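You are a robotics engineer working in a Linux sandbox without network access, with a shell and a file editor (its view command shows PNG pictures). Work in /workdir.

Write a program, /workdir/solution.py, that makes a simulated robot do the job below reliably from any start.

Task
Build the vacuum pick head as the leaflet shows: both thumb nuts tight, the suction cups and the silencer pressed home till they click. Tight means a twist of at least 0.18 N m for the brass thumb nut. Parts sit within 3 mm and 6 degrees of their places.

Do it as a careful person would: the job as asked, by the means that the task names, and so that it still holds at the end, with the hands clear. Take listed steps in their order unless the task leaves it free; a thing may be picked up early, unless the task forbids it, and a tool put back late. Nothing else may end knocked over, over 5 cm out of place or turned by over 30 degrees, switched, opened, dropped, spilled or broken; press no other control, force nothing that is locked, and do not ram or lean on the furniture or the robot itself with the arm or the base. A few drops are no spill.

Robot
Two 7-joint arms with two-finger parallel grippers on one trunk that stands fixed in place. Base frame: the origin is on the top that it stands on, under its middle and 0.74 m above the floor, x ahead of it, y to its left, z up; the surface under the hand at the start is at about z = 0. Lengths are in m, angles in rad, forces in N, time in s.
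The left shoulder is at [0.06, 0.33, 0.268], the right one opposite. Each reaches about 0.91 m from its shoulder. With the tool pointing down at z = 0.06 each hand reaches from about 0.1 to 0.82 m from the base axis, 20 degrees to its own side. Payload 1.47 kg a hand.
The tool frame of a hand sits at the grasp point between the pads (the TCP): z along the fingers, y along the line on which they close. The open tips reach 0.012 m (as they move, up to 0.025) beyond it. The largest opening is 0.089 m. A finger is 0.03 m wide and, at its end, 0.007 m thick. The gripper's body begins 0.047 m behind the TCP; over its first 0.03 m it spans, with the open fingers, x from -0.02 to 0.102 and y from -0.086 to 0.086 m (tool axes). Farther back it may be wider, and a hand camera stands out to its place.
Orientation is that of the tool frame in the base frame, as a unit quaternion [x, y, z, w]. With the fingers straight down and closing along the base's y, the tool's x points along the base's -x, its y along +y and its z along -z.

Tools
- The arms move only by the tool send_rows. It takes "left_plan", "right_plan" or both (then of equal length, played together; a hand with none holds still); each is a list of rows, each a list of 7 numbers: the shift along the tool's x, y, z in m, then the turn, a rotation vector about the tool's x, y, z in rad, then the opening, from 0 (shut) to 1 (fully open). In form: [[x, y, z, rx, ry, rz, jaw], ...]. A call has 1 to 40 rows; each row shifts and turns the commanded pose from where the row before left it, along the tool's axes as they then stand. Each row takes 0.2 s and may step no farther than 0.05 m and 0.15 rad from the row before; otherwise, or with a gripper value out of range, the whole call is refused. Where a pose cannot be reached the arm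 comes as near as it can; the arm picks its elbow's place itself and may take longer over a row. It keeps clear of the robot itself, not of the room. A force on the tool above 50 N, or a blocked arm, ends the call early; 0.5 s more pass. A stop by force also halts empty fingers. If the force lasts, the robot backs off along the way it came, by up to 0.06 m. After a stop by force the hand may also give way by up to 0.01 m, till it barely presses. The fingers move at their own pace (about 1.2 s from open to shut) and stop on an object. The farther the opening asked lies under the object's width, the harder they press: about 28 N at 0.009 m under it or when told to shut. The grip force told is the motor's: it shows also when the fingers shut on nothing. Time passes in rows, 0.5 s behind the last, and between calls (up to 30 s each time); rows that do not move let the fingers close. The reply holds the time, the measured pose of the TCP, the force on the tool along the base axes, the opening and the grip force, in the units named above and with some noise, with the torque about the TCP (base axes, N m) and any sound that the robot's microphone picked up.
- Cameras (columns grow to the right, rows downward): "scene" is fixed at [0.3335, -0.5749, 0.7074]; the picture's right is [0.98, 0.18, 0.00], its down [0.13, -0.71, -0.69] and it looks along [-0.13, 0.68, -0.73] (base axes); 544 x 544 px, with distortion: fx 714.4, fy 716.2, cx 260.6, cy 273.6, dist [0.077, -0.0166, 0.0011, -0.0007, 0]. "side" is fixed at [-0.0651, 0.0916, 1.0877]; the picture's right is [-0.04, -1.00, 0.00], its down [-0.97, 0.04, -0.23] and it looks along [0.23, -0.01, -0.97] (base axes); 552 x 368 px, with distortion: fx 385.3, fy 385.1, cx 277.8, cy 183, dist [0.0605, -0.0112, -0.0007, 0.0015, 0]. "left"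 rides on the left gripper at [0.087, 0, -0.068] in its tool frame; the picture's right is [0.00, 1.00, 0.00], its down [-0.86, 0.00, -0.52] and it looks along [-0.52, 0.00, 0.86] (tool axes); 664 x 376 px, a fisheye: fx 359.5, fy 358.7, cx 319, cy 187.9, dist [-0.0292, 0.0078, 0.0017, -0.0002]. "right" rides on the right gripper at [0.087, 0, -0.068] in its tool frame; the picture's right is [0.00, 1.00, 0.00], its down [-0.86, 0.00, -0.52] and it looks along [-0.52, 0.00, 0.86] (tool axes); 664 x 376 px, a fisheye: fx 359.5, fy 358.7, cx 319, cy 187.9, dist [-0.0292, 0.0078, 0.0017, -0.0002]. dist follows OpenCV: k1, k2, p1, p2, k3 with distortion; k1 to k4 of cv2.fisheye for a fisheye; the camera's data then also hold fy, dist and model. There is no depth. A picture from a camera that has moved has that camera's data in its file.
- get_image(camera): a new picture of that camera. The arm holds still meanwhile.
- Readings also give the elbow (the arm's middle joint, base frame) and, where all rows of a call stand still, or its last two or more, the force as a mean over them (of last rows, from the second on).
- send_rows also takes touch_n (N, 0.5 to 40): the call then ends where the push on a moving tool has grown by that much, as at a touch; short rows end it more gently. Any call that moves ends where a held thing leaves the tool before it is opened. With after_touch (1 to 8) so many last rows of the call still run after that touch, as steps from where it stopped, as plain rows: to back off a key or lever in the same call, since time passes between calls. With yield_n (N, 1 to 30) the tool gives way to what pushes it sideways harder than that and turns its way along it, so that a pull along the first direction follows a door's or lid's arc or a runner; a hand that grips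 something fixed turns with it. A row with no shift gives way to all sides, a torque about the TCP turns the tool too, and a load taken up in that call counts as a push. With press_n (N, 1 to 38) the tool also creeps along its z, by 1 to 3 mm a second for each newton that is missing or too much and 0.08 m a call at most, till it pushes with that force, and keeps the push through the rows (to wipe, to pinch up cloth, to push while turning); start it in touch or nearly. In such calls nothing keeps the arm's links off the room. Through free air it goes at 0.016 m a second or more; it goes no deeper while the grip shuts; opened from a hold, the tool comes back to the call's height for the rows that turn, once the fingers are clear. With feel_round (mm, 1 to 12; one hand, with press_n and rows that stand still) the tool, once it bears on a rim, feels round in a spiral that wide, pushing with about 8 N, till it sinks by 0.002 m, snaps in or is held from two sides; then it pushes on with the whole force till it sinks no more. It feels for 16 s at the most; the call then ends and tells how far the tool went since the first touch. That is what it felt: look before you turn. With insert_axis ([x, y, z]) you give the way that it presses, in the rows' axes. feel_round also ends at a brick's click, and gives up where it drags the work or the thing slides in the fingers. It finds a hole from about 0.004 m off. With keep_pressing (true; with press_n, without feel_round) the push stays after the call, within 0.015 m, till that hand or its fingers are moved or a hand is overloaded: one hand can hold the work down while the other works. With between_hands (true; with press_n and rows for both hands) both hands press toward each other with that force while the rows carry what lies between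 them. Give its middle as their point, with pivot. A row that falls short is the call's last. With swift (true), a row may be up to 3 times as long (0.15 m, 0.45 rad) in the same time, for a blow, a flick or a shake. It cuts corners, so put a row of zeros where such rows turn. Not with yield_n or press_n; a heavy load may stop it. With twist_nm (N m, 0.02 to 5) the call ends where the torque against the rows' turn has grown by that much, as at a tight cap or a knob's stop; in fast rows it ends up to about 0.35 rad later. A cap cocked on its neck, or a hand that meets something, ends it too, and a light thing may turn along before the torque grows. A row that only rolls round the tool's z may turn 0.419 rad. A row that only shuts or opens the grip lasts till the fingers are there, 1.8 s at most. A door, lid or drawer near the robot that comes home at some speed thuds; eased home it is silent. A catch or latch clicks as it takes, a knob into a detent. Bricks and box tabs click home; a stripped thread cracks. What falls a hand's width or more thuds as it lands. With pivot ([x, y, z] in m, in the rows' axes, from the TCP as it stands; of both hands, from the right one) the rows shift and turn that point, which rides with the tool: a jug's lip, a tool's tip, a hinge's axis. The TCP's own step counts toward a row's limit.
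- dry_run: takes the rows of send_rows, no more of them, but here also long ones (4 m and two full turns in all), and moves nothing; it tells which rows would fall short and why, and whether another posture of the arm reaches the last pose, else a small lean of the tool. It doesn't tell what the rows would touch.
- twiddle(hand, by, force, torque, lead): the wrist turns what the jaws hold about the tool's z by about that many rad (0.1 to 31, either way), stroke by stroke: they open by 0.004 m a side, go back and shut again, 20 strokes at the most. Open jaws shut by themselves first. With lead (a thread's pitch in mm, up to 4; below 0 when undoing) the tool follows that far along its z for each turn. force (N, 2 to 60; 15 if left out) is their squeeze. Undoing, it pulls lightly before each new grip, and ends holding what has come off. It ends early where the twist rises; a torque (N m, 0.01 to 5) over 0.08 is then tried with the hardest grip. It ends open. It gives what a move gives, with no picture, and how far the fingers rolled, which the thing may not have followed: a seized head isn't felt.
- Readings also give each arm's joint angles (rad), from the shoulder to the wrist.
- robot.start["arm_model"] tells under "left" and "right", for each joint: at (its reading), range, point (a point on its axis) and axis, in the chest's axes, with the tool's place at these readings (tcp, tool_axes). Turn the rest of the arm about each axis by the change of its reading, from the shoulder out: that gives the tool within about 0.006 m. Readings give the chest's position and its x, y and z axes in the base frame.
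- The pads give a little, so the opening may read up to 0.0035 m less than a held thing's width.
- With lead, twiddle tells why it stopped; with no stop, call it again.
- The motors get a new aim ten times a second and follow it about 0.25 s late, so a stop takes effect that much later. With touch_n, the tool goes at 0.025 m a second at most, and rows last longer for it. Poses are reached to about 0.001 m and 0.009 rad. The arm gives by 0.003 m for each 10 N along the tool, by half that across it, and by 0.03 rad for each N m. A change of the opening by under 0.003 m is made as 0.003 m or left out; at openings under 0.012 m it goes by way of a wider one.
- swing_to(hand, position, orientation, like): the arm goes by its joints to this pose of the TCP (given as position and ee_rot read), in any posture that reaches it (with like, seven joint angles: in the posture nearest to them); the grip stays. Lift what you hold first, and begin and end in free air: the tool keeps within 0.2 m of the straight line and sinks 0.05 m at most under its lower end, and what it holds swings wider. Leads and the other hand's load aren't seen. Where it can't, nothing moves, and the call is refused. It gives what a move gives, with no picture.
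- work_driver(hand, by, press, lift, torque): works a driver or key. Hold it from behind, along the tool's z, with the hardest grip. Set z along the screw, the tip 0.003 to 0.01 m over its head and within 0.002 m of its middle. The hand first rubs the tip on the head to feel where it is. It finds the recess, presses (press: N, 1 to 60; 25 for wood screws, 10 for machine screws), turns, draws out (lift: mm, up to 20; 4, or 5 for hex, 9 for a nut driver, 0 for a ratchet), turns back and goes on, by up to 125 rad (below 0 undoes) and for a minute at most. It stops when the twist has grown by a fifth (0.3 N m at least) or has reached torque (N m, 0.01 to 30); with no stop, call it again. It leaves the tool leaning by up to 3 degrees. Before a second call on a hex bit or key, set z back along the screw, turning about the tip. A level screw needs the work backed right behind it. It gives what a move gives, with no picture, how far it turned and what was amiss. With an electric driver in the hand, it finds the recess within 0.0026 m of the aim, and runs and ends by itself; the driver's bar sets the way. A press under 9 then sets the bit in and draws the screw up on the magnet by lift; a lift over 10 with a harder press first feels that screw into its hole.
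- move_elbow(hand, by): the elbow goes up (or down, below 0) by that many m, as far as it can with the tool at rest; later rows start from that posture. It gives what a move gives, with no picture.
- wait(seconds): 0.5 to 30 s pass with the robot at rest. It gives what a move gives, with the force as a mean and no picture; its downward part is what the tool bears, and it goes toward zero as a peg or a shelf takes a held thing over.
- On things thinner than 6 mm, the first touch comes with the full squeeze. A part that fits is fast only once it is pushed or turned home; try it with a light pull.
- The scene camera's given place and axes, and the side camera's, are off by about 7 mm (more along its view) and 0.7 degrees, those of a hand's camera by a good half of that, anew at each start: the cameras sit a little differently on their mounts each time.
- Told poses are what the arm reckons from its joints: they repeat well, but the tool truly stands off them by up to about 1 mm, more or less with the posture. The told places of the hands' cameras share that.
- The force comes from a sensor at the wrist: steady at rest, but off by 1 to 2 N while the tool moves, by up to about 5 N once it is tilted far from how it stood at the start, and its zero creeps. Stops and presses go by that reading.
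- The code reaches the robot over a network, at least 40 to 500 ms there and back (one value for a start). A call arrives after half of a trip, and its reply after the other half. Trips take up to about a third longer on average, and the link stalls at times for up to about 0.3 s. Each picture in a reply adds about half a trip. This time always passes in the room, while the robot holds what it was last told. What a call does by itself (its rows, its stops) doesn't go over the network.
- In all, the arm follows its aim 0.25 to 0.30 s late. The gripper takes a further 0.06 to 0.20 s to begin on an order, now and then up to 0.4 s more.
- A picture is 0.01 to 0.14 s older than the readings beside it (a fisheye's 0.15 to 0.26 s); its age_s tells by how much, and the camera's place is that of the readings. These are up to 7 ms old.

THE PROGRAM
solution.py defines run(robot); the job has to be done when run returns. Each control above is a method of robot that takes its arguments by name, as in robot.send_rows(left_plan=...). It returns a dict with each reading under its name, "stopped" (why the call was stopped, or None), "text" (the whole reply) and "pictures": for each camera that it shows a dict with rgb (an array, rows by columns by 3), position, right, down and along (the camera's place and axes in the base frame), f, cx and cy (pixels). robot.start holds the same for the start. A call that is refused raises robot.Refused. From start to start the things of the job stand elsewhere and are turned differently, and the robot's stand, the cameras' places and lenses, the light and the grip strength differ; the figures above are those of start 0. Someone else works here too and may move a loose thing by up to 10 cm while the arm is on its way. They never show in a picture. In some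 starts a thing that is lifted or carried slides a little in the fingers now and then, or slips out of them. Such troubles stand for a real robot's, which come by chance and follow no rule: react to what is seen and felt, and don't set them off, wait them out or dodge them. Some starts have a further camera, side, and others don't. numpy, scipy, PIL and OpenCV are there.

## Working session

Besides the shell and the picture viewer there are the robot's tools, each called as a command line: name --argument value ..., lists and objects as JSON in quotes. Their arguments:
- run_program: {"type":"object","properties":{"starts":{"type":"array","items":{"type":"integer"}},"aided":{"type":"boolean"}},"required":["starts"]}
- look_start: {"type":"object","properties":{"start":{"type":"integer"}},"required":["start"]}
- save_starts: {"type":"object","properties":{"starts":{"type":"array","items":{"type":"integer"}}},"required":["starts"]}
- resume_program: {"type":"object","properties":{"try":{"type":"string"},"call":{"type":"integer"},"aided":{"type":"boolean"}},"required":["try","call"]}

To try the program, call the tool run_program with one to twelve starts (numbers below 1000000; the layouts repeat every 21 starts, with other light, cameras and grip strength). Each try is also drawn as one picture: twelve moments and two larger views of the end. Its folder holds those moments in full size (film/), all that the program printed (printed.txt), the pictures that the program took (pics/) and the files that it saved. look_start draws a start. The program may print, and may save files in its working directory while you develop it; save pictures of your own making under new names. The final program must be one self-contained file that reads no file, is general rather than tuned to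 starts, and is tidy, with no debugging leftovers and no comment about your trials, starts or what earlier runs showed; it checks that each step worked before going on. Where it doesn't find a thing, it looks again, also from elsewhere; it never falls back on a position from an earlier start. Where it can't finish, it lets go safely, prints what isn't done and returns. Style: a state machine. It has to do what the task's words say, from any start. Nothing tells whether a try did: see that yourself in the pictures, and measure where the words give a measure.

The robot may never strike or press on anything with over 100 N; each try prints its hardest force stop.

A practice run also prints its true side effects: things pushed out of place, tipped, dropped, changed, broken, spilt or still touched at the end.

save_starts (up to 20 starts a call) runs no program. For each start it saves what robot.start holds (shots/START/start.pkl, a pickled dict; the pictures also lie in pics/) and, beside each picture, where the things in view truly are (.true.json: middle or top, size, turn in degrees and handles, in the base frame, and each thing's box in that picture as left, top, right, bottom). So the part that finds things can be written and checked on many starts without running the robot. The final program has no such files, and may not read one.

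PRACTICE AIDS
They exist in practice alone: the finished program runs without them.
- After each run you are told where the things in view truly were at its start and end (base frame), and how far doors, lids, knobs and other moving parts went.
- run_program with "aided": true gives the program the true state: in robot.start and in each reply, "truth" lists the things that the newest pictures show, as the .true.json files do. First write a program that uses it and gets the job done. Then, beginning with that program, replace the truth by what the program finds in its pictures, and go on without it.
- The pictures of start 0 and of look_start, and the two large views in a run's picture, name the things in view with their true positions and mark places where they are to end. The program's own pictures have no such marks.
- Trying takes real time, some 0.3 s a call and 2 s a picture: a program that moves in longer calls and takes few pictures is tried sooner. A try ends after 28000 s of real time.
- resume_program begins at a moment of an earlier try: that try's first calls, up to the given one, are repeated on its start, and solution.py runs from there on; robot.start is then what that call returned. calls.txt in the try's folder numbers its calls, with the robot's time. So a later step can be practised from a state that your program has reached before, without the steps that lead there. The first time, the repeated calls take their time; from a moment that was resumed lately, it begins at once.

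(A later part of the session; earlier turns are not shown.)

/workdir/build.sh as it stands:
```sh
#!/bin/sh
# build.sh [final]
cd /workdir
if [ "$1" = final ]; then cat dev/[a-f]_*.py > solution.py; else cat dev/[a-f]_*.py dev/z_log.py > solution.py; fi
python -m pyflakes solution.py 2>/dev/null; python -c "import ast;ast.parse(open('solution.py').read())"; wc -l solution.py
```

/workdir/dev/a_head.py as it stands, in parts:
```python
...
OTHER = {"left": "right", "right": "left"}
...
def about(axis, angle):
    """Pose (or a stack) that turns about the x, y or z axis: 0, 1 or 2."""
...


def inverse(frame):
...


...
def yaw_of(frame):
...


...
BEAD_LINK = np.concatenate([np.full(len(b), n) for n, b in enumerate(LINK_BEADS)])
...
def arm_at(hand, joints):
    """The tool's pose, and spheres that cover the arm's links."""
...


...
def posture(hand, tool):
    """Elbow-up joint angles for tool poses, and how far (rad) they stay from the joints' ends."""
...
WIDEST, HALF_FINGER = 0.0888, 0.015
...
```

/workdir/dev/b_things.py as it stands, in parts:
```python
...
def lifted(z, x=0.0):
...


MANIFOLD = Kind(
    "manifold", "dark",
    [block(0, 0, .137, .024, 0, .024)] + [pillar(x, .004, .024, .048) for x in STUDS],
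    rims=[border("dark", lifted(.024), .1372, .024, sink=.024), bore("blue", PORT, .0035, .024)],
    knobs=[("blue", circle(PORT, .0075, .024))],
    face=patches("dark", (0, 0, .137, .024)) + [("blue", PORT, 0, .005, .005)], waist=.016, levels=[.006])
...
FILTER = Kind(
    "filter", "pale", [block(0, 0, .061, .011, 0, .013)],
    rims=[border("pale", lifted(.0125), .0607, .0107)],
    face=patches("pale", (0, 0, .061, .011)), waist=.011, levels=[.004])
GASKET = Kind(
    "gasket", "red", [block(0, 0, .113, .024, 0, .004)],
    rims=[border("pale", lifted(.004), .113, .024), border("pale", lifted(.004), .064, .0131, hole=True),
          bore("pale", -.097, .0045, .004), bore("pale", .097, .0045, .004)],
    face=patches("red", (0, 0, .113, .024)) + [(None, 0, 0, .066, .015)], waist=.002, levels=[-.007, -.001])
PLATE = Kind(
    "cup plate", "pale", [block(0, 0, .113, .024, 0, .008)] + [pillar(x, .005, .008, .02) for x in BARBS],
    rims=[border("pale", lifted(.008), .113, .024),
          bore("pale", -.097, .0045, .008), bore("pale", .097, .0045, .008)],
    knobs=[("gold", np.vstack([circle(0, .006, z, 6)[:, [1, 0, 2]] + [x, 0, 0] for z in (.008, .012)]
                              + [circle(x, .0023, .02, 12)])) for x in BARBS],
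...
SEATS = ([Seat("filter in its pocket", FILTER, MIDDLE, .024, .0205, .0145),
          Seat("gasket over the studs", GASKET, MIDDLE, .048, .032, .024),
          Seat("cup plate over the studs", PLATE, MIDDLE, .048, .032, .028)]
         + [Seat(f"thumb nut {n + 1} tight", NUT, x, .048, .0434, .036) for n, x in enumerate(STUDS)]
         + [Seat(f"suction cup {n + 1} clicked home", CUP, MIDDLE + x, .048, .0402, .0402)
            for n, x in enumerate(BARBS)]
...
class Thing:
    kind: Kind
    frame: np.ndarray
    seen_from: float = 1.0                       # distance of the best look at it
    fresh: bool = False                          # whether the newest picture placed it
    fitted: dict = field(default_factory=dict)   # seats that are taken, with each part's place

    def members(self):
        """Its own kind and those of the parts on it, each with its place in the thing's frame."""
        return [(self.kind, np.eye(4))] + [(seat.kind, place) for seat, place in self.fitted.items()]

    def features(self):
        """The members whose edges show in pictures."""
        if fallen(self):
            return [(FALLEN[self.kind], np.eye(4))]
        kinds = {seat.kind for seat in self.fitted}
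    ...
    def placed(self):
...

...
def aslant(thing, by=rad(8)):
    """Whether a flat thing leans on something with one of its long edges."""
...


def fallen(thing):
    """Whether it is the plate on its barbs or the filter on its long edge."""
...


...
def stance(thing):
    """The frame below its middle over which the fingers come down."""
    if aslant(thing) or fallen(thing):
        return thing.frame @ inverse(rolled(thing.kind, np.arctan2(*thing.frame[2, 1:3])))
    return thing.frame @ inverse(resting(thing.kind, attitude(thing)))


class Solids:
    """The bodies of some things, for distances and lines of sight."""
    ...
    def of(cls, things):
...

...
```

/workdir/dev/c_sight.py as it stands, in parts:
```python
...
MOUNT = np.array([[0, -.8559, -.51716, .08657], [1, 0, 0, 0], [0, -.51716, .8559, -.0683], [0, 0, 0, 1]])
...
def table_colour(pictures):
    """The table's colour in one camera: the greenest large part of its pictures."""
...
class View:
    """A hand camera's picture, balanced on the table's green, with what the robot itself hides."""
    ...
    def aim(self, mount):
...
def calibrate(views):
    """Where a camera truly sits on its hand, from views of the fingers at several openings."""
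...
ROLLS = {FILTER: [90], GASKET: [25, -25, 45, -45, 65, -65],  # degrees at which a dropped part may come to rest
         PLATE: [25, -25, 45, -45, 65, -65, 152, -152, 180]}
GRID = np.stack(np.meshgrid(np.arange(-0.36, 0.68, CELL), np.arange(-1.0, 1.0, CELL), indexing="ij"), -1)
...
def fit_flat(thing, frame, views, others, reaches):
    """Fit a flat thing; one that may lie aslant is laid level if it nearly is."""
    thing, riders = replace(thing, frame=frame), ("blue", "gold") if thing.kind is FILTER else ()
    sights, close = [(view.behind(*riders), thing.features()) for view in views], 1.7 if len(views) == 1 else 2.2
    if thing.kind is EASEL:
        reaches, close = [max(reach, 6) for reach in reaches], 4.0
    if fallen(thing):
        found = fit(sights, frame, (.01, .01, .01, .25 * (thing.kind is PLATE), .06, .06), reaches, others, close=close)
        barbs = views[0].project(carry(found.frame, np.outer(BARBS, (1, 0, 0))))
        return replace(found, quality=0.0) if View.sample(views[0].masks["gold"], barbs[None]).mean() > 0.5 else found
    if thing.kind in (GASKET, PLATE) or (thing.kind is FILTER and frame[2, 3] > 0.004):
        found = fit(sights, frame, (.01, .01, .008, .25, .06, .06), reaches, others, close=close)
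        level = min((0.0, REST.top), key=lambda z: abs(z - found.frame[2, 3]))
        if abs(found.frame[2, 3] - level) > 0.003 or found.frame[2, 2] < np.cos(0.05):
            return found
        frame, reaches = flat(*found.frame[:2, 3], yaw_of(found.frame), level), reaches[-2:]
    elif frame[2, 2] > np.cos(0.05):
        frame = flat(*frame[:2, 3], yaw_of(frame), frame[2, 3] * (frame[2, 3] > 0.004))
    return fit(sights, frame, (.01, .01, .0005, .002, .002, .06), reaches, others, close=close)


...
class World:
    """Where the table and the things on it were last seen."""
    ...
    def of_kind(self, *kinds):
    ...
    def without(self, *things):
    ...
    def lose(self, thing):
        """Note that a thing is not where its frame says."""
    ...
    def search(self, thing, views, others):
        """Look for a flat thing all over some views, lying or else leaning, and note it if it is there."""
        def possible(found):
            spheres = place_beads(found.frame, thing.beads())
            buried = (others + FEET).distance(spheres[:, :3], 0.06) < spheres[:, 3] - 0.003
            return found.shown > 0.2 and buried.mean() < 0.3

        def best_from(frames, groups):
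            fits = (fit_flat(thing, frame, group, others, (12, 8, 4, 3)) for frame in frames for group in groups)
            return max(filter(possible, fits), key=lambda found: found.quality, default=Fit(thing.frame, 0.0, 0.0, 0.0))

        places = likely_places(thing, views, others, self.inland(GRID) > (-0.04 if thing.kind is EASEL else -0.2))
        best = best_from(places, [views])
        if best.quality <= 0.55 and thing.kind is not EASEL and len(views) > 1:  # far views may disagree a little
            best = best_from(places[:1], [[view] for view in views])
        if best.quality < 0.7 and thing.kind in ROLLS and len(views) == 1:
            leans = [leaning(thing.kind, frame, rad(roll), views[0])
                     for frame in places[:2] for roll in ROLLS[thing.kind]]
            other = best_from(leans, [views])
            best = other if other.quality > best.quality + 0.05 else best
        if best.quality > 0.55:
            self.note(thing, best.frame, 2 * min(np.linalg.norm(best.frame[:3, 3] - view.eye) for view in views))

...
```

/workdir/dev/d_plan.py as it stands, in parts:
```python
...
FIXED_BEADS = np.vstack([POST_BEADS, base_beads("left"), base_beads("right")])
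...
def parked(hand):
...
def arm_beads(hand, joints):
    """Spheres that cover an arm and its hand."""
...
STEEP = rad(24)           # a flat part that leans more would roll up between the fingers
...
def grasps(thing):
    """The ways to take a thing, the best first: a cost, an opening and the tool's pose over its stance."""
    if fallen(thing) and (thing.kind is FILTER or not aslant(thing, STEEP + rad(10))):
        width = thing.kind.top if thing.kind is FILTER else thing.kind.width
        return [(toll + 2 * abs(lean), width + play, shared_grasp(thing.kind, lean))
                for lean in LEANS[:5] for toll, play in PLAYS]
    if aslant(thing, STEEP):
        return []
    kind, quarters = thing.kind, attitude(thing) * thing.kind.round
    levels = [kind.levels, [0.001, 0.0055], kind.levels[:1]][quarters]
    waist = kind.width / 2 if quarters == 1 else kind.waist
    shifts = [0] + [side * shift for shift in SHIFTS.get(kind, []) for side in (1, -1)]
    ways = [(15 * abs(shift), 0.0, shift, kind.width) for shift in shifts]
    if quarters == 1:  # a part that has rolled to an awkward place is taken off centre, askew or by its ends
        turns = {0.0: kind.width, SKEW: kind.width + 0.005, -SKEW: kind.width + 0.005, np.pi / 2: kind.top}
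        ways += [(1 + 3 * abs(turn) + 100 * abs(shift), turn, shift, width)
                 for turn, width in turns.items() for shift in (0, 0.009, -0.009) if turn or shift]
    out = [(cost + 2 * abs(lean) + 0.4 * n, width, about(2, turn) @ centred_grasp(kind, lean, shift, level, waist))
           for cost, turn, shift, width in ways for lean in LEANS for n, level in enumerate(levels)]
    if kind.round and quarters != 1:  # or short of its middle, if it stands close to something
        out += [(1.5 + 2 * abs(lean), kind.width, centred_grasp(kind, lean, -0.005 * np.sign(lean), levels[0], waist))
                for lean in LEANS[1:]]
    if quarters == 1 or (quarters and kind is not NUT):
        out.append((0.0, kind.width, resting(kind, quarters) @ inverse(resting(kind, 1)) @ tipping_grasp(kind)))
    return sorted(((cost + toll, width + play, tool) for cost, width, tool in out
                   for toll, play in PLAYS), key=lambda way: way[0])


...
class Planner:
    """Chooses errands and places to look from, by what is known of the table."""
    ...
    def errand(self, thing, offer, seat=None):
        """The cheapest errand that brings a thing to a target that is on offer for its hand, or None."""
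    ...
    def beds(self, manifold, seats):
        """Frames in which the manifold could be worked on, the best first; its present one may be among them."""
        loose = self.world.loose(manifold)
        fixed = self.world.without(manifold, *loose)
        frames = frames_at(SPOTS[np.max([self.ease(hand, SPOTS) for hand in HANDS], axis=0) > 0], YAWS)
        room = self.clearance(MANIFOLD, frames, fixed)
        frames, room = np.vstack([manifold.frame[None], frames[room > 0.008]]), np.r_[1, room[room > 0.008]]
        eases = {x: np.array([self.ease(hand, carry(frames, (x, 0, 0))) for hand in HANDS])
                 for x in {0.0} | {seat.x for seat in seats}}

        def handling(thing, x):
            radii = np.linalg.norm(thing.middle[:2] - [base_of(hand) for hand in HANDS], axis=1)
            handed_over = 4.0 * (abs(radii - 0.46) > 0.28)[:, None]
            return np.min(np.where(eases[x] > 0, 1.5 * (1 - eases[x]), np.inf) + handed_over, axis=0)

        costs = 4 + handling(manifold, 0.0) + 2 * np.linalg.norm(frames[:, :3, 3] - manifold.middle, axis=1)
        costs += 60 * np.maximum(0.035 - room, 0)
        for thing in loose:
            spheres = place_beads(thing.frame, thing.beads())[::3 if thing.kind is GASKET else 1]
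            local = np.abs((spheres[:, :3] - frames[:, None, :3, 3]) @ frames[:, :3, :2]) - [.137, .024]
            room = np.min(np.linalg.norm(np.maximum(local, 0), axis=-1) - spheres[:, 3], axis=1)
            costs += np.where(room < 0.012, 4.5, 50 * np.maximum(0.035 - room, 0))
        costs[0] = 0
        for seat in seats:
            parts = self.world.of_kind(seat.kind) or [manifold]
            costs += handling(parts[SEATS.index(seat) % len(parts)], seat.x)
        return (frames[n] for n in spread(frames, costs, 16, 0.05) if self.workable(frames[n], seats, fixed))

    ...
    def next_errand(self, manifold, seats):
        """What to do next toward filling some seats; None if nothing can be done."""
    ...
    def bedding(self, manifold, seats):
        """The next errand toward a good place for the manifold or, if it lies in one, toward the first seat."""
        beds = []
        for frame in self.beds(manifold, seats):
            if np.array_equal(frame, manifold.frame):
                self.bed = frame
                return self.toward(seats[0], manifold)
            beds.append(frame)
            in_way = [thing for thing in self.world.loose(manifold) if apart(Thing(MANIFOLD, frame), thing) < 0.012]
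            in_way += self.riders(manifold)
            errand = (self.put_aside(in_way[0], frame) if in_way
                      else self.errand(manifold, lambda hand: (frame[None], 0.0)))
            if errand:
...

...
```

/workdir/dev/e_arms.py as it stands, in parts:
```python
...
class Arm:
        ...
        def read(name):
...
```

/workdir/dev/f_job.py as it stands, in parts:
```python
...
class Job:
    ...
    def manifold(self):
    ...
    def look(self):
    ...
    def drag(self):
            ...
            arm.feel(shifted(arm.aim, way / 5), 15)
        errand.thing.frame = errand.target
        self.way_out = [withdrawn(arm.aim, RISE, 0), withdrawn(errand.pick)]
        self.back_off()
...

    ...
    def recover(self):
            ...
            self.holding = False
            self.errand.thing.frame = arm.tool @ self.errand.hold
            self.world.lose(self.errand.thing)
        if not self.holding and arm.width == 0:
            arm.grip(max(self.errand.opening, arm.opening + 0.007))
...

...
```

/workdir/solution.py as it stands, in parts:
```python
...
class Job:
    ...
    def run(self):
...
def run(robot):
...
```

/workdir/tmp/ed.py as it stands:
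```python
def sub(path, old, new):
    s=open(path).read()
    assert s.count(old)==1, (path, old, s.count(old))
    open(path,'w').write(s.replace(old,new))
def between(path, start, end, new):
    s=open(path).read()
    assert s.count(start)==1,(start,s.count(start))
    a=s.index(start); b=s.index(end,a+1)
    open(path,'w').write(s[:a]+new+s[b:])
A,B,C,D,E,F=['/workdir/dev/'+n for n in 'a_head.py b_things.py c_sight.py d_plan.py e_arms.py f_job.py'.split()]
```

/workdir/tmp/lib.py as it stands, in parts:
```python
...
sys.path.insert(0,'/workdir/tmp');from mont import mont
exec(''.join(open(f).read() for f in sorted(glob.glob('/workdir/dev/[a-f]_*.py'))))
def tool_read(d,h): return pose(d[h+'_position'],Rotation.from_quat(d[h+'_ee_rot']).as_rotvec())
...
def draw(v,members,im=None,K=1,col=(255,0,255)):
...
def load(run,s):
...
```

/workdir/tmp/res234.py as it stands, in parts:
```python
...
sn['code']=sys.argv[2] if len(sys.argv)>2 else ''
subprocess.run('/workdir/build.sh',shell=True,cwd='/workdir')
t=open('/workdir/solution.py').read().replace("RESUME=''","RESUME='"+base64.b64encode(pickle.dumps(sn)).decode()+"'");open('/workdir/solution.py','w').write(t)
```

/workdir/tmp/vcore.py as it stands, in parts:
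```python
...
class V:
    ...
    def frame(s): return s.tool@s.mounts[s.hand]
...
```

View /workdir/tmp/m252.png

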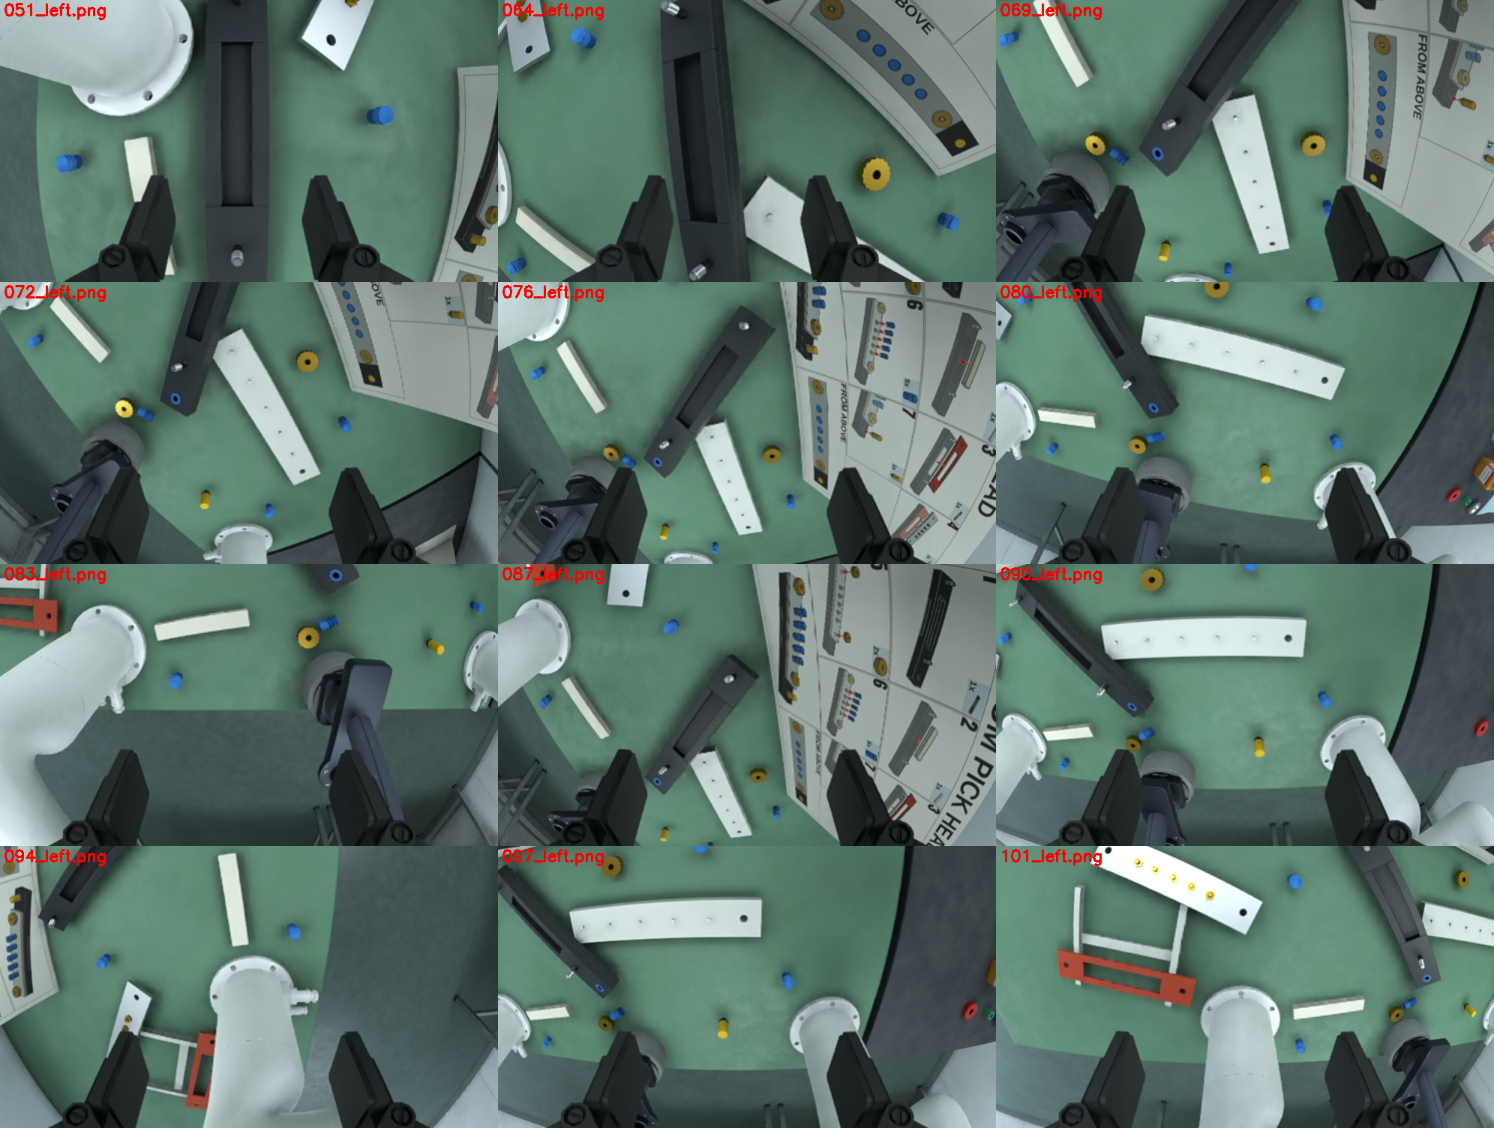

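```bash
cd /workdir/tmp && grep -l "^ROLLS" ../dev/*.py; grep -l "def search(self, thing" ../dev/*.py; grep -l "def beds" ../dev/*.py; grep -l "def stance" ../dev/*.py; python - <<'E'
from ed import *
import glob
def s(old,new):
    fs=[f for f in glob.glob('/workdir/dev/[a-f]_*.py') if old in open(f).read()]
    assert len(fs)==1,(old,fs)
    sub(fs[0],old,new)
s("""    fitted: dict = field(default_factory=dict)   # seats that are taken, with each part's place
""","""    fitted: dict = field(default_factory=dict)   # seats that are taken, with each part's place
    dropped: bool = False                        # whether it is the manifold after a fall, which may lie aslant
""")
s('''    """The frame below its middle over which the fingers come down."""
    if aslant(thing) or fallen(thing):''','''    """The frame below its middle over which the fingers come down; they lean with a manifold."""
    if (aslant(thing) and thing.kind is not MANIFOLD) or fallen(thing):''')
s("""         PLATE: [25, -25, 45, -45, 65, -65, 152, -152, 180]}""","""         PLATE: [25, -25, 45, -45, 65, -65, 152, -152, 180], MANIFOLD: [15, -15, 30, -30]}""")
s("""    if thing.kind in (GASKET, PLATE) or (thing.kind is FILTER and frame[2, 3] > 0.004):""",
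"""    if thing.kind in (GASKET, PLATE) or thing.dropped or (thing.kind is FILTER and frame[2, 3] > 0.004):""")
s("""        if best.quality < 0.7 and thing.kind in ROLLS and len(views) == 1:
""","""        may_lean = thing.dropped if thing.kind is MANIFOLD else thing.kind in ROLLS
        if best.quality < 0.7 and may_lean and len(views) == 1:
""")
s("""    if aslant(thing, STEEP):
        return []""","""    if aslant(thing, STEEP) and thing.kind is not MANIFOLD:
        return []""")
s("""        costs[0] = 0
""","""        propped = manifold.frame[2, 3] > 0.003 or manifold.frame[2, 2] < np.cos(0.05)
        costs[0] = np.inf if manifold.dropped and propped else 0
""")
s("""                self.bed = frame
                return""","""                self.bed, manifold.dropped = frame, False
                return""")
s("""            self.errand.thing.frame = arm.tool @ self.errand.hold
            self.world.lose""","""            self.errand.thing.frame = arm.tool @ self.errand.hold
            self.errand.thing.dropped = self.errand.thing.kind is MANIFOLD
            self.world.lose""")
s("""            thing.frame = errand.target
            if aslant(thing)""","""            thing.frame, thing.dropped = errand.target, False
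            if aslant(thing)""")
E
cat > t120.py <<'E'
from lib import *
import json
R='/workdir/runs/051_start252/pics/'
def shot(name,opening):
    h=name.split('_')[1];j=json.load(open(R+name+'.json'));j['rgb']=cv2.imread(R+name+'.png')[...,::-1].copy()
    C=np.eye(4);C[:3,:3]=Rotation.from_matrix(np.array([j['right'],j['down'],j['along']]).T).as_matrix();C[:3,3]=j['position']
    tool=C@inverse(MOUNT);q=posture(h,tool)[0];o=OTHER[h]
    rb=np.vstack([FIXED_BEADS,arm_beads(o,posture(o,parked(o))[0]),arm_at(h,q)[1][BEAD_LINK<3]])
    return j,tool,opening,rb
def st(F): return f"[{F[0,3]*1e3:.1f} {F[1,3]*1e3:.1f} {F[2,3]*1e3:.1f}] yaw {np.degrees(yaw_of(F)):.2f} pitch {np.degrees(np.arcsin(F[2,0])):.1f} roll {np.degrees(np.arcsin(F[2,1])):.1f}"
names=[os.path.basename(f)[:-4] for f in sorted(glob.glob(R+'*.png'))[4:]]
ops=[.014,.03,.06,WIDEST];views=[];mounts={};tints={}
for ns,os_ in((names[:4],ops),(names[4:8],ops[::-1])):
    sh=[shot(n,o) for n,o in zip(ns,os_)];h=ns[0].split('_')[1];tints[h]=table_colour([s[0] for s in sh])
    seen=[View(*s,MOUNT,tints[h]) for s in sh];mounts[h]=calibrate(seen)
    for v in seen: v.aim(mounts[h])
    views+=seen
w=World(views)
def pv(n,o):
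    h=n.split('_')[1];s=shot(n,o);v=View(*s,mounts[h],tints[h]);v.raw=s[0]['rgb'];return v
w.look(pv(names[8],.064),[])
m=w.of_kind(MANIFOLD)[0];print('before',st(m.frame))
v=pv(names[9],.064);m.frame=v.tool@lifted(0)@about(0,np.pi);m.dropped=True;w.lose(m)
pack=lambda t:dict(kind=t.kind.name,frame=t.frame.copy(),seen_from=t.seen_from,fresh=t.fresh,fitted={})
pickle.dump(dict(things=[pack(t) for t in w.things],missing=[pack(t) for t in w.missing],edges=w.edges,mounts=mounts,tints=tints,todo=11,hand='left',n=1),open('sn252.pkl','wb'))
ims=[]
for n in names[9:15]:
    v=pv(n,.064 if n==names[9] else WIDEST);t=time.time();w.look(v,[]);k=w.of_kind(MANIFOLD)
    print(n,st(k[0].frame) if k else None,k and k[0].fresh,round(time.time()-t,1),k and round(fit_flat(k[0],k[0].frame,[v],Solids.of(w.without(k[0])),(3,2)).quality,2))
    ims.append(draw(v,[x for t in w.things for x in t.placed()]))
cv2.imwrite('m252.png',np.vstack([np.hstack(ims[i:i+2]) for i in range(0,6,2)]))
class A: hand='left';tool=v.tool;joints=posture('left',v.tool)[0]
P=Planner(w,A);t=time.time();e=P.next_errand(w.of_kind(MANIFOLD)[0],SEATS);print(time.time()-t,e and (e.hand,e.thing.kind.name,e.cost,e.opening,st(e.pick),st(e.target),st(e.place) if e.hold is not None else 'drag'))
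E
time python t120.py
```

```text
../dev/c_sight.py
../dev/c_sight.py
../dev/d_plan.py
../dev/b_things.py
before [158.5 236.6 -0.3] yaw -89.82 pitch -0.0 roll -0.0
064_left None [] 2.5 []
069_left [252.8 98.0 4.4] yaw -139.28 pitch 0.8 roll 21.8 True 1.4 0.95
072_left [251.5 97.7 1.5] yaw -139.24 pitch 1.0 roll 23.0 True 0.7 0.93
076_left [253.4 98.2 5.6] yaw -139.26 pitch 0.5 roll 23.1 True 0.8 0.94
080_left [253.9 99.5 6.3] yaw -138.83 pitch 0.5 roll 24.5 True 0.2 0.8
083_left [253.9 99.5 6.3] yaw -138.83 pitch 0.5 roll 24.5 False 0.2 0.84
1.3375203609466553 ('right', 'manifold', np.float64(3.0), 0.064, '[246.4 108.4 33.3] yaw -138.83 pitch 0.5 roll -24.5', '[240.0 140.0 0.0] yaw -150.00 pitch 0.0 roll 0.0', '[240.3 139.4 29.4] yaw -150.00 pitch -0.0 roll 0.0')
real	0m23.077s
user	0m22.657s
sys	0m0.514s
```

View /workdir/tmp/m252.png

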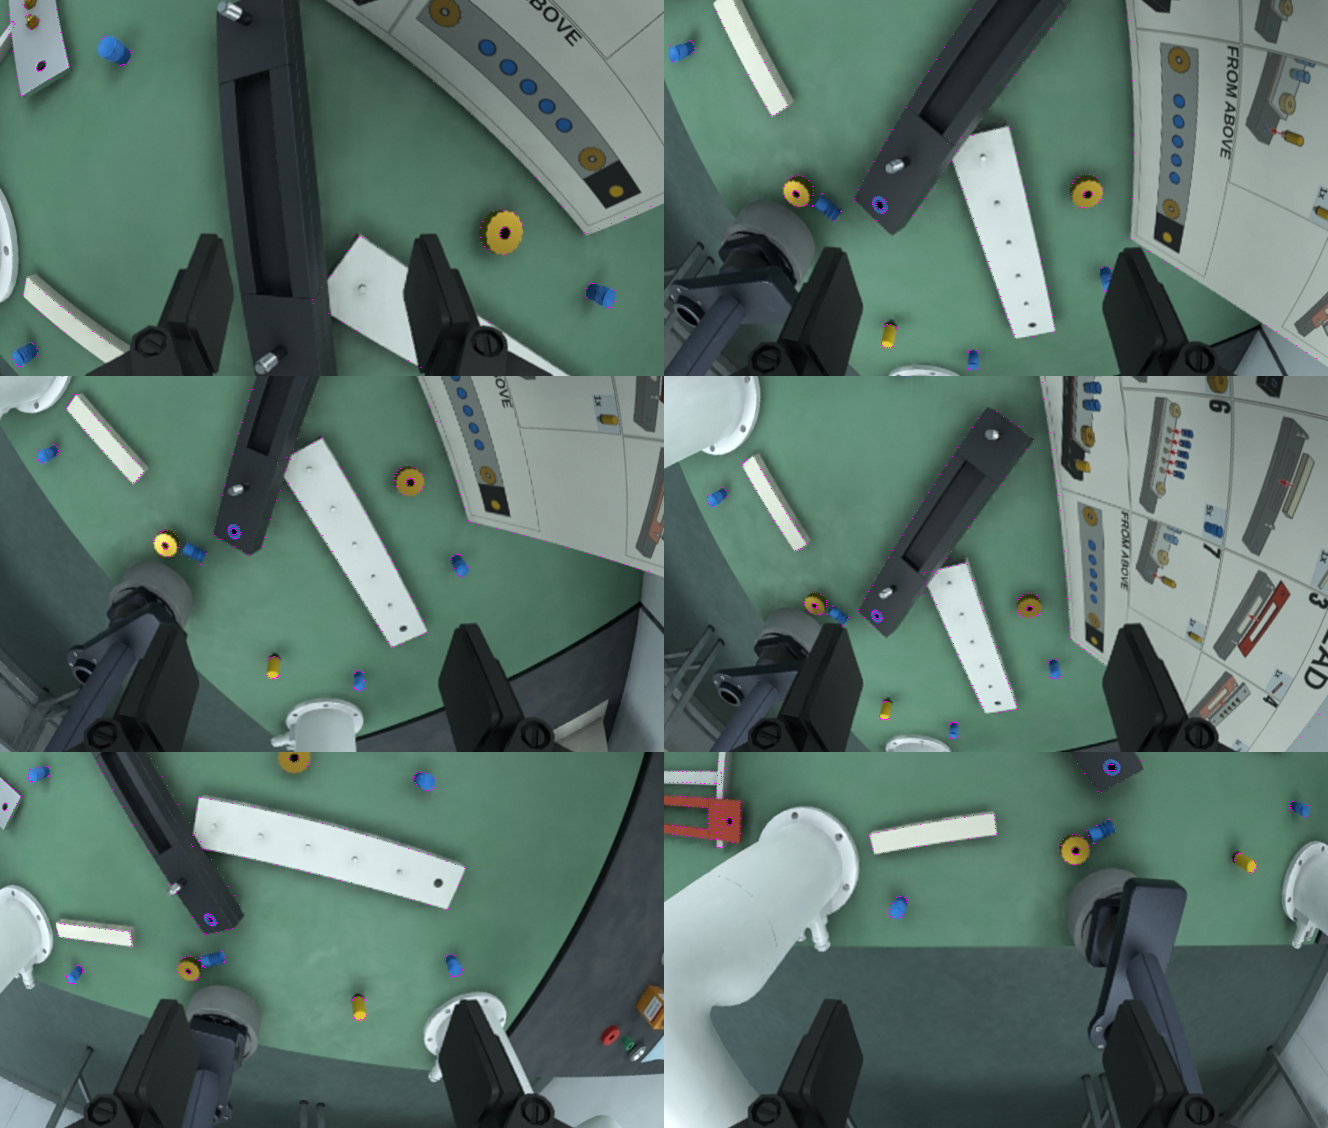

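```bash
cd /workdir/tmp && cat > res252.py <<'E'
import pickle,base64,subprocess
sn=pickle.load(open('sn252.pkl','rb'))
sn['code']="for t in job.world.things+job.world.missing: t.dropped = t.kind is MANIFOLD\njob.world.lost_at[MANIFOLD]=np.array([.25,.1,0])"
subprocess.run('/workdir/build.sh',shell=True,cwd='/workdir')
t=open('/workdir/solution.py').read().replace("RESUME=''","RESUME='"+base64.b64encode(pickle.dumps(sn)).decode()+"'");open('/workdir/solution.py','w').write(t)
E
python res252.py
```

```text
2514 solution.py
```

resume_program --try "051_start252" --call 52

```text
start 252: the program ran to its end; ended at 309 s after 135 calls; force stops 0; side effects: none; picture: runs/052_start252/film.png
truly, at the start (base frame, m): sintered filter middle [0.086, 0.188, 0.007], turned 98.0 degrees; hard gasket middle [0.146, 0.509, 0.016], turned -104.0 degrees; cup plate middle [0.284, 0.415, 0.017], turned 62.0 degrees; brass thumb nut middle [0.329, -0.019, 0.008], turned -9.0 degrees; brass thumb nut middle [0.071, 0.05, 0.008], turned 70.0 degrees; suction cup middle [0.009, 0.226, 0.012], turned 172.0 degrees; suction cup middle [0.343, -0.138, 0.012], turned 131.0 degrees; suction cup middle [0.281, 0.267, 0.012], turned 166.0 degrees; suction cup middle [0.159, -0.252, 0.012], turned 103.0 degrees; suction cup middle [0.091, 0.023, 0.007], turned 29.0 degrees; plug-in silencer middle [0.079, -0.158, 0.02], turned -20.0 degrees; pick head leaflet middle [0.482, 0.109, 0.133], turned -94.0 degrees; plate rest middle [0.19, 0.498, 0.007], turned -104.0 degrees; peg board middle [0.25, -0.075, 0.011], turned -90.0 degrees
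truly, at the end (base frame, m): sintered filter middle [0.261, 0.157, 0.021], turned -150.0 degrees; hard gasket middle [0.146, 0.509, 0.016], turned -104.0 degrees; cup plate middle [0.284, 0.415, 0.017], turned 62.0 degrees; brass thumb nut middle [0.329, -0.019, 0.008], turned -9.0 degrees; brass thumb nut middle [0.071, 0.05, 0.008], turned 70.0 degrees; suction cup middle [0.009, 0.226, 0.012], turned 172.0 degrees; suction cup middle [0.343, -0.138, 0.012], turned 131.0 degrees; suction cup middle [0.281, 0.267, 0.012], turned 166.0 degrees; suction cup middle [0.159, -0.252, 0.012], turned 103.0 degrees; suction cup middle [0.091, 0.023, 0.007], turned 29.0 degrees; plug-in silencer middle [0.079, -0.158, 0.02], turned -20.0 degrees
[196 p9] RELEASE: the filter is not home
[230 p11] RELEASE: the filter is not home
Done: filter in its pocket (seen)
The pick head is built.
clock 308.8 pictures 17 cpu 30
```

```bash
cd /workdir && cut -c1-190 runs/052_start252/trace.txt | grep -v "swing_to" | head -120
```

```text
   83.9    send_rows l 1  [0.2549 0.0748 0.1153] [-0.3, 0.0, 0.2] [-0.01, -0.02, -0.01] 0.0643 [1.2, -0.2, 0.0, 2.6, -0.6, 0.9, 2.3]  
   85.9   picture 0
   85.9 CHOOSE
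   85.9 SEARCH
   91.8    send_rows l 1  [0.2501 0.1001 0.1998] [-0.3, 0.2, -0.1] [-0.04, -0.05, 0.01] 0.0888 [0.8, -0.6, 0.0, 2.6, 0.0, 1.1, 2.2]  
   92.9   picture 1
   92.9 CHOOSE
   92.9   errand left manifold att 0 -> aside cost 2.2 open 0.064 lean 13 [0.2433 0.1021 0.0325] [0.1600 0.1200 0.0000] cpu 1.2
   92.9 APPROACH
   98.7    send_rows l 1  [0.2297 0.1037 0.1147] [-0.1, 0.2, 0.3] [-0.04, 0.0, -0.01] 0.064 [1.1, -0.6, 0.0, 3.0, -0.5, 0.6, 2.2]  
   99.7   picture 2
   99.7 CHOOSE
   99.7   errand left manifold att 0 -> aside cost 2.8 open 0.064 lean -13 [0.2441 0.1053 0.0358] [0.1600 0.1200 0.0000] cpu 1.1
   99.7 APPROACH
  107.4   picture 3
  107.4 CHOOSE
  107.4   errand right manifold att 0 -> aside cost 3.0 open 0.064 lean -0 [0.2476 0.1068 0.0332] [0.1600 0.1200 0.0000] cpu 1.2
  107.4 APPROACH
  124.7    send_rows r 1  [0.2372 0.1184 0.1143] [0.5, 1.0, 1.0] [-0.1, 0.11, -0.06] 0.0636 [1.3, 0.4, 0.0, 1.9, -0.4, 1.2, 0.8]  
  125.8   picture 4
  125.8 CHOOSE
  125.8   errand right manifold att 0 -> aside cost 0.3 open 0.064 lean 0 [0.2482 0.1071 0.0345] [0.2400 0.1400 0.0000] cpu 1.1
  125.8 GRASP
  130.1    send_rows r 4  [0.2435 0.1128 0.0527] [0.5, 1.2, 0.9] [-0.13, 0.11, -0.06] 0.0636 [1.3, 0.5, 0.0, 2.0, -0.4, 1.0, 0.9]  
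  131.7    send_rows r 5 {'touch_n': 4} [0.2487 0.1074 0.0348] [0.4, 0.3, 0.9] [0.0, 0.09, -0.02] 0.0636 [1.3, 0.5, 0.0, 2.0, -0.4, 1.0, 0.9]  
  133.7    send_rows r 1  [0.2486 0.1076 0.0349] [0.7, 0.8, 1.0] [0.09, 0.06, -0.16] 0.048 [1.3, 0.5, 0.0, 2.0, -0.4, 1.0, 0.9]  
  135.1    send_rows r 4  [0.2371 0.1186 0.1160] [0.4, 0.8, -5.9] [-0.05, 0.1, -0.04] 0.048 [1.3, 0.4, 0.0, 1.9, -0.4, 1.2, 0.8]  
  135.1 CARRY
  137.4   picture 5
  137.4 SET_DOWN
  139.8    send_rows r 6  [0.2396 0.1403 0.0488] [-0.4, 0.2, -6.1] [-0.02, -0.07, 0.02] 0.048 [1.2, 0.4, 0.0, 2.1, -0.0, 0.6, 0.7]  
  142.2    send_rows r 8 {'touch_n': 3} [0.2396 0.1400 0.0284] [-0.3, 0.6, -6.6] [-0.08, -0.05, 0.01] 0.048 [1.2, 0.4, 0.0, 2.1, -0.0, 0.6, 0.7] stopped in row 8 (right hand): the force on t
  142.2 RELEASE
  143.4    send_rows r 1  [0.2401 0.1403 0.0280] [-0.1, 0.6, 0.3] [-0.09, -0.01, 0.01] 0.0636 [1.2, 0.4, 0.0, 2.1, -0.0, 0.6, 0.7]  
  144.8    send_rows r 4  [0.2390 0.1395 0.1134] [-0.2, 0.2, 0.4] [-0.04, -0.03, 0.01] 0.0636 [1.2, 0.2, 0.0, 2.1, -0.0, 0.8, 0.7]  
  145.9   picture 6
  145.9 CHOOSE
  145.9   errand right filter att 0 -> filter in its pocket cost 3.1 open 0.038 lean -15 [0.0882 0.1843 0.0310] [0.2610 0.1527 0.0145] cpu 1.5
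  145.9 APPROACH
  152.8    send_rows r 1  [0.0892 0.1742 0.1148] [-0.6, 0.2, -0.5] [-0.01, -0.09, -0.02] 0.0376 [1.5, 0.1, -0.0, 2.3, 0.1, 0.4, 2.8]  
  153.8   picture 7
  153.8 CHOOSE
  153.8   errand right filter att 0 -> filter in its pocket cost 2.9 open 0.038 lean -15 [0.0869 0.1834 0.0312] [0.2610 0.1527 0.0145] cpu 0.7
  153.8 GRASP
  156.4    send_rows r 4  [0.0872 0.1782 0.0509] [-0.4, 0.5, -0.8] [-0.04, -0.06, 0.0] 0.0376 [1.5, 0.3, 0.0, 2.3, 0.2, 0.3, 2.8]  
  158.0    send_rows r 5 {'touch_n': 4} [0.0870 0.1838 0.0313] [-0.8, 0.2, -0.5] [-0.01, -0.11, -0.02] 0.0376 [1.5, 0.4, 0.0, 2.3, 0.2, 0.2, 2.8]  
  159.4    send_rows r 1  [0.0870 0.1839 0.0314] [-0.8, 0.3, -0.3] [-0.01, -0.1, -0.01] 0.0216 [1.5, 0.4, 0.0, 2.3, 0.2, 0.2, 2.8]  
  161.2    send_rows r 6  [0.0889 0.1685 0.1149] [-0.5, -0.1, -0.4] [0.04, -0.07, -0.01] 0.0216 [1.5, 0.1, -0.0, 2.3, 0.1, 0.4, 2.8]  
  161.2 CARRY
  167.4   picture 8
  167.4 LAY_IN
  169.8    send_rows r 6  [0.2652 0.1559 0.0678] [-0.6, -0.4, 0.3] [0.08, -0.11, 0.02] 0.0216 [1.1, 0.5, -0.0, 1.7, 0.2, 1.1, 0.5]  
  172.1    send_rows r 8 {'touch_n': 3} [0.2654 0.1564 0.0555] [-0.9, -0.3, 1.8] [0.05, -0.16, 0.02] 0.0216 [1.1, 0.6, -0.0, 1.8, 0.2, 1.0, 0.5] stopped in row 8 (right hand): the force on t
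  172.9    send_rows r 1  [0.2656 0.1570 0.0551] [-1.1, -0.9, 4.0] [0.09, -0.25, 0.0] 0.0216 [1.1, 0.6, -0.0, 1.8, 0.2, 1.0, 0.5]  
  173.7    send_rows r 1  [0.2656 0.1569 0.0550] [-0.9, 0.1, 4.1] [0.08, -0.27, 0.04] 0.0216 [1.1, 0.6, -0.0, 1.8, 0.2, 1.0, 0.5]  
  174.5    send_rows r 1  [0.2658 0.1573 0.0548] [-1.9, -2.2, 8.2] [0.08, -0.29, 0.03] 0.0216 [1.1, 0.6, -0.0, 1.8, 0.2, 1.0, 0.5]  
  177.5    send_rows r 12  [0.2661 0.1575 0.0548] [-0.5, -1.1, 7.4] [0.1, -0.25, 0.08] 0.0216 [1.1, 0.6, 0.0, 1.8, 0.2, 1.0, 0.5]  
  180.8    send_rows r 13  [0.2674 0.1578 0.0543] [0.8, 0.3, 5.4] [0.17, -0.34, 0.09] 0.0216 [1.1, 0.6, 0.0, 1.8, 0.2, 1.0, 0.5]  
  181.6    send_rows r 1  [0.2673 0.1577 0.0542] [0.5, -0.3, 6.9] [0.18, -0.4, 0.08] 0.0216 [1.1, 0.6, 0.0, 1.8, 0.2, 1.0, 0.5]  
  184.8    send_rows r 13  [0.2671 0.1575 0.0538] [0.5, -0.2, 6.5] [0.12, -0.39, 0.09] 0.0216 [1.1, 0.6, 0.0, 1.8, 0.2, 1.0, 0.5]  
  188.4    send_rows r 15  [0.2667 0.1571 0.0537] [0.4, -1.7, 7.5] [0.11, -0.44, 0.03] 0.0216 [1.1, 0.6, 0.0, 1.8, 0.2, 1.0, 0.5]  
  191.4    send_rows r 12  [0.2666 0.1571 0.0536] [0.7, -1.9, 7.3] [0.13, -0.39, 0.04] 0.0216 [1.1, 0.6, 0.0, 1.8, 0.2, 1.0, 0.5]  
  191.4 RELEASE
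  191.4   off filter in its pocket [-0.1, -0.3, -7.5]
  193.0    send_rows r 1  [0.2666 0.1570 0.0536] [-0.2, -0.3, 0.6] [0.05, -0.06, 0.02] 0.0384 [1.1, 0.6, 0.0, 1.8, 0.2, 1.0, 0.5]  
  194.4    send_rows r 4  [0.2727 0.1606 0.1338] [-0.6, 0.1, 0.8] [0.0, -0.11, 0.03] 0.0384 [1.1, 0.5, 0.0, 1.7, 0.1, 1.2, 0.5]  
  195.5   picture 9
  195.5 TROUBLE RELEASE the filter is not home
  195.5 RECOVER
  199.1   picture 10
  199.1 CHOOSE
  199.1   errand right filter att 0 -> filter in its pocket cost 2.4 open 0.038 lean -9 [0.2864 0.1690 0.0537] [0.2616 0.1545 0.0145] cpu 1.7
  199.1 GRASP
  203.9    send_rows r 4  [0.2877 0.1705 0.0728] [-0.8, 0.2, 0.4] [-0.02, -0.12, 0.03] 0.0384 [1.1, 0.6, 0.0, 1.7, 0.1, 1.0, 0.5]  
  205.5    send_rows r 5 {'touch_n': 4} [0.2851 0.1684 0.0527] [-0.2, 0.5, 0.7] [-0.06, -0.04, 0.03] 0.0384 [1.1, 0.6, 0.0, 1.8, 0.1, 1.0, 0.5]  
  206.9    send_rows r 1  [0.2851 0.1682 0.0526] [-0.3, 0.7, 0.9] [-0.1, -0.08, 0.03] 0.0216 [1.1, 0.6, 0.0, 1.8, 0.1, 0.9, 0.5]  
  206.9 LAY_IN
  207.7    send_rows r 1  [0.2852 0.1683 0.0525] [-0.6, -0.2, 3.1] [-0.12, -0.04, 0.03] 0.0216 [1.1, 0.6, 0.0, 1.8, 0.1, 0.9, 0.5]  
  208.5    send_rows r 1  [0.2852 0.1684 0.0524] [-1.6, -2.1, 7.5] [-0.18, -0.02, 0.02] 0.0216 [1.1, 0.6, 0.0, 1.8, 0.1, 0.9, 0.5]  
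  211.5    send_rows r 12  [0.2856 0.1687 0.0525] [-1.6, -2.4, 7.6] [-0.15, -0.04, 0.0] 0.0216 [1.1, 0.6, 0.0, 1.8, 0.1, 0.9, 0.5]  
  215.1    send_rows r 15  [0.2860 0.1687 0.0525] [-0.4, -0.9, 6.5] [-0.18, -0.04, 0.03] 0.0216 [1.1, 0.6, 0.0, 1.8, 0.1, 0.9, 0.5]  
  218.5    send_rows r 14  [0.2859 0.1687 0.0525] [-0.1, -1.3, 6.5] [-0.14, 0.0, 0.01] 0.0216 [1.1, 0.6, 0.0, 1.8, 0.1, 0.9, 0.5]  
  221.5    send_rows r 12  [0.2861 0.1688 0.0525] [-0.3, -1.4, 6.4] [-0.12, -0.02, 0.01] 0.0216 [1.1, 0.6, 0.0, 1.8, 0.1, 0.9, 0.5]  
  222.3    send_rows r 1  [0.2861 0.1688 0.0525] [-0.3, -1.3, 6.4] [-0.11, -0.03, 0.01] 0.0216 [1.1, 0.6, 0.0, 1.8, 0.1, 0.9, 0.5]  
  223.2    send_rows r 1  [0.2861 0.1689 0.0525] [-0.7, -2.1, 8.2] [-0.15, -0.01, 0.01] 0.0216 [1.1, 0.6, 0.0, 1.8, 0.1, 0.9, 0.5]  
  226.2    send_rows r 12  [0.2863 0.1690 0.0525] [-0.7, -2.3, 8.3] [-0.15, -0.02, 0.01] 0.0216 [1.1, 0.6, 0.0, 1.8, 0.1, 0.9, 0.5]  
  226.2 RELEASE
  226.2   off filter in its pocket [-0.7, -0.1, -3.9]
  227.9    send_rows r 1  [0.2862 0.1688 0.0525] [-0.5, 0.4, 0.5] [-0.05, -0.08, 0.03] 0.0384 [1.1, 0.6, 0.0, 1.8, 0.1, 0.9, 0.5]  
  229.3    send_rows r 4  [0.2907 0.1712 0.1330] [-0.5, 0.4, 0.6] [-0.05, -0.08, 0.03] 0.0384 [1.1, 0.5, 0.0, 1.7, 0.1, 1.1, 0.5]  
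  230.4   picture 11
  230.4 TROUBLE RELEASE the filter is not home
  230.4 RECOVER
  235.0   picture 12
  235.0 CHOOSE
  235.0   errand right filter att 0 -> filter in its pocket cost 2.3 open 0.038 lean -9 [0.2856 0.1673 0.0533] [0.2608 0.1530 0.0143] cpu 1.8
  235.0 GRASP
  240.6    send_rows r 4  [0.2869 0.1683 0.0716] [-0.4, 0.3, 0.5] [-0.04, -0.07, 0.03] 0.0384 [1.1, 0.5, 0.0, 1.7, 0.1, 1.0, 0.5]  
  242.3    send_rows r 6 {'touch_n': 4} [0.2848 0.1672 0.0525] [-0.7, 0.3, 0.6] [-0.03, -0.11, 0.03] 0.0384 [1.1, 0.6, 0.0, 1.8, 0.1, 0.9, 0.5]  
  243.8    send_rows r 1  [0.2848 0.1672 0.0525] [-0.6, 0.3, 0.7] [-0.05, -0.09, 0.02] 0.0216 [1.1, 0.6, 0.0, 1.8, 0.1, 0.9, 0.5]  
  243.8 LIFT_OFF
  246.9    send_rows r 12 {'touch_n': 4} [0.2848 0.1666 0.0975] [-0.2, 0.3, 0.0] [-0.04, -0.04, 0.02] 0.0216 [1.1, 0.5, 0.0, 1.7, 0.1, 1.0, 0.5]  
  247.9    send_rows r 2  [0.2899 0.1699 0.1369] [-0.1, 0.8, -0.1] [-0.12, -0.01, 0.03] 0.0216 [1.1, 0.5, 0.0, 1.7, 0.1, 1.2, 0.5]  
  247.9 CARRY
  250.1   picture 13
  250.1 SET_DOWN
  253.0    send_rows r 6  [0.2267 0.2163 0.0510] [-0.7, 0.2, 0.5] [-0.02, -0.13, 0.04] 0.0216 [1.2, 0.7, 0.1, 1.5, 0.1, 1.1, 0.6]  
  255.2    send_rows r 8 {'touch_n': 3} [0.2269 0.2154 0.0315] [-0.2, 0.0, 1.1] [0.04, -0.11, 0.02] 0.0216 [1.2, 0.7, 0.1, 1.6, 0.1, 1.1, 0.6] stopped in row 8 (right hand): the force on the
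  255.2 RELEASE
  256.4    send_rows r 1  [0.2268 0.2154 0.0315] [-0.4, 0.1, 0.5] [0.0, -0.08, 0.03] 0.0384 [1.2, 0.7, 0.1, 1.6, 0.1, 1.1, 0.6]  
  257.9    send_rows r 4  [0.2356 0.2205 0.1149] [-0.7, -0.1, 0.1] [0.02, -0.11, 0.03] 0.0384 [1.2, 0.6, 0.1, 1.5, 0.1, 1.3, 0.6]  
  258.9   picture 14
  258.9 CHOOSE
  258.9   errand right filter att 0 -> filter in its pocket cost 1.5 open 0.038 lean -15 [0.2086 0.2050 0.0310] [0.2603 0.1526 0.0142] cpu 1.0
  258.9 GRASP
  261.8    send_rows r 4  [0.2126 0.2078 0.0505] [-0.4, 0.5, 1.1] [-0.05, -0.09, 0.03] 0.0384 [1.2, 0.7, 0.1, 1.6, 0.1, 1.1, 0.6]  
  263.6    send_rows r 6 {'touch_n': 4} [0.2080 0.2055 0.0314] [-0.8, -0.2, 0.9] [0.06, -0.15, 0.03] 0.0384 [1.2, 0.7, 0.1, 1.6, 0.1, 1.0, 0.6]  
  265.0    send_rows r 1  [0.2081 0.2054 0.0314] [-0.4, -0.3, 0.9] [0.06, -0.09, 0.01] 0.0216 [1.2, 0.7, 0.1, 1.6, 0.1, 1.0, 0.6]  
  266.4    send_rows r 4  [0.2171 0.2091 0.1147] [-0.2, -0.3, -0.1] [0.05, -0.03, 0.01] 0.0216 [1.2, 0.6, 0.1, 1.6, 0.1, 1.2, 0.7]  
  266.4 CARRY
```

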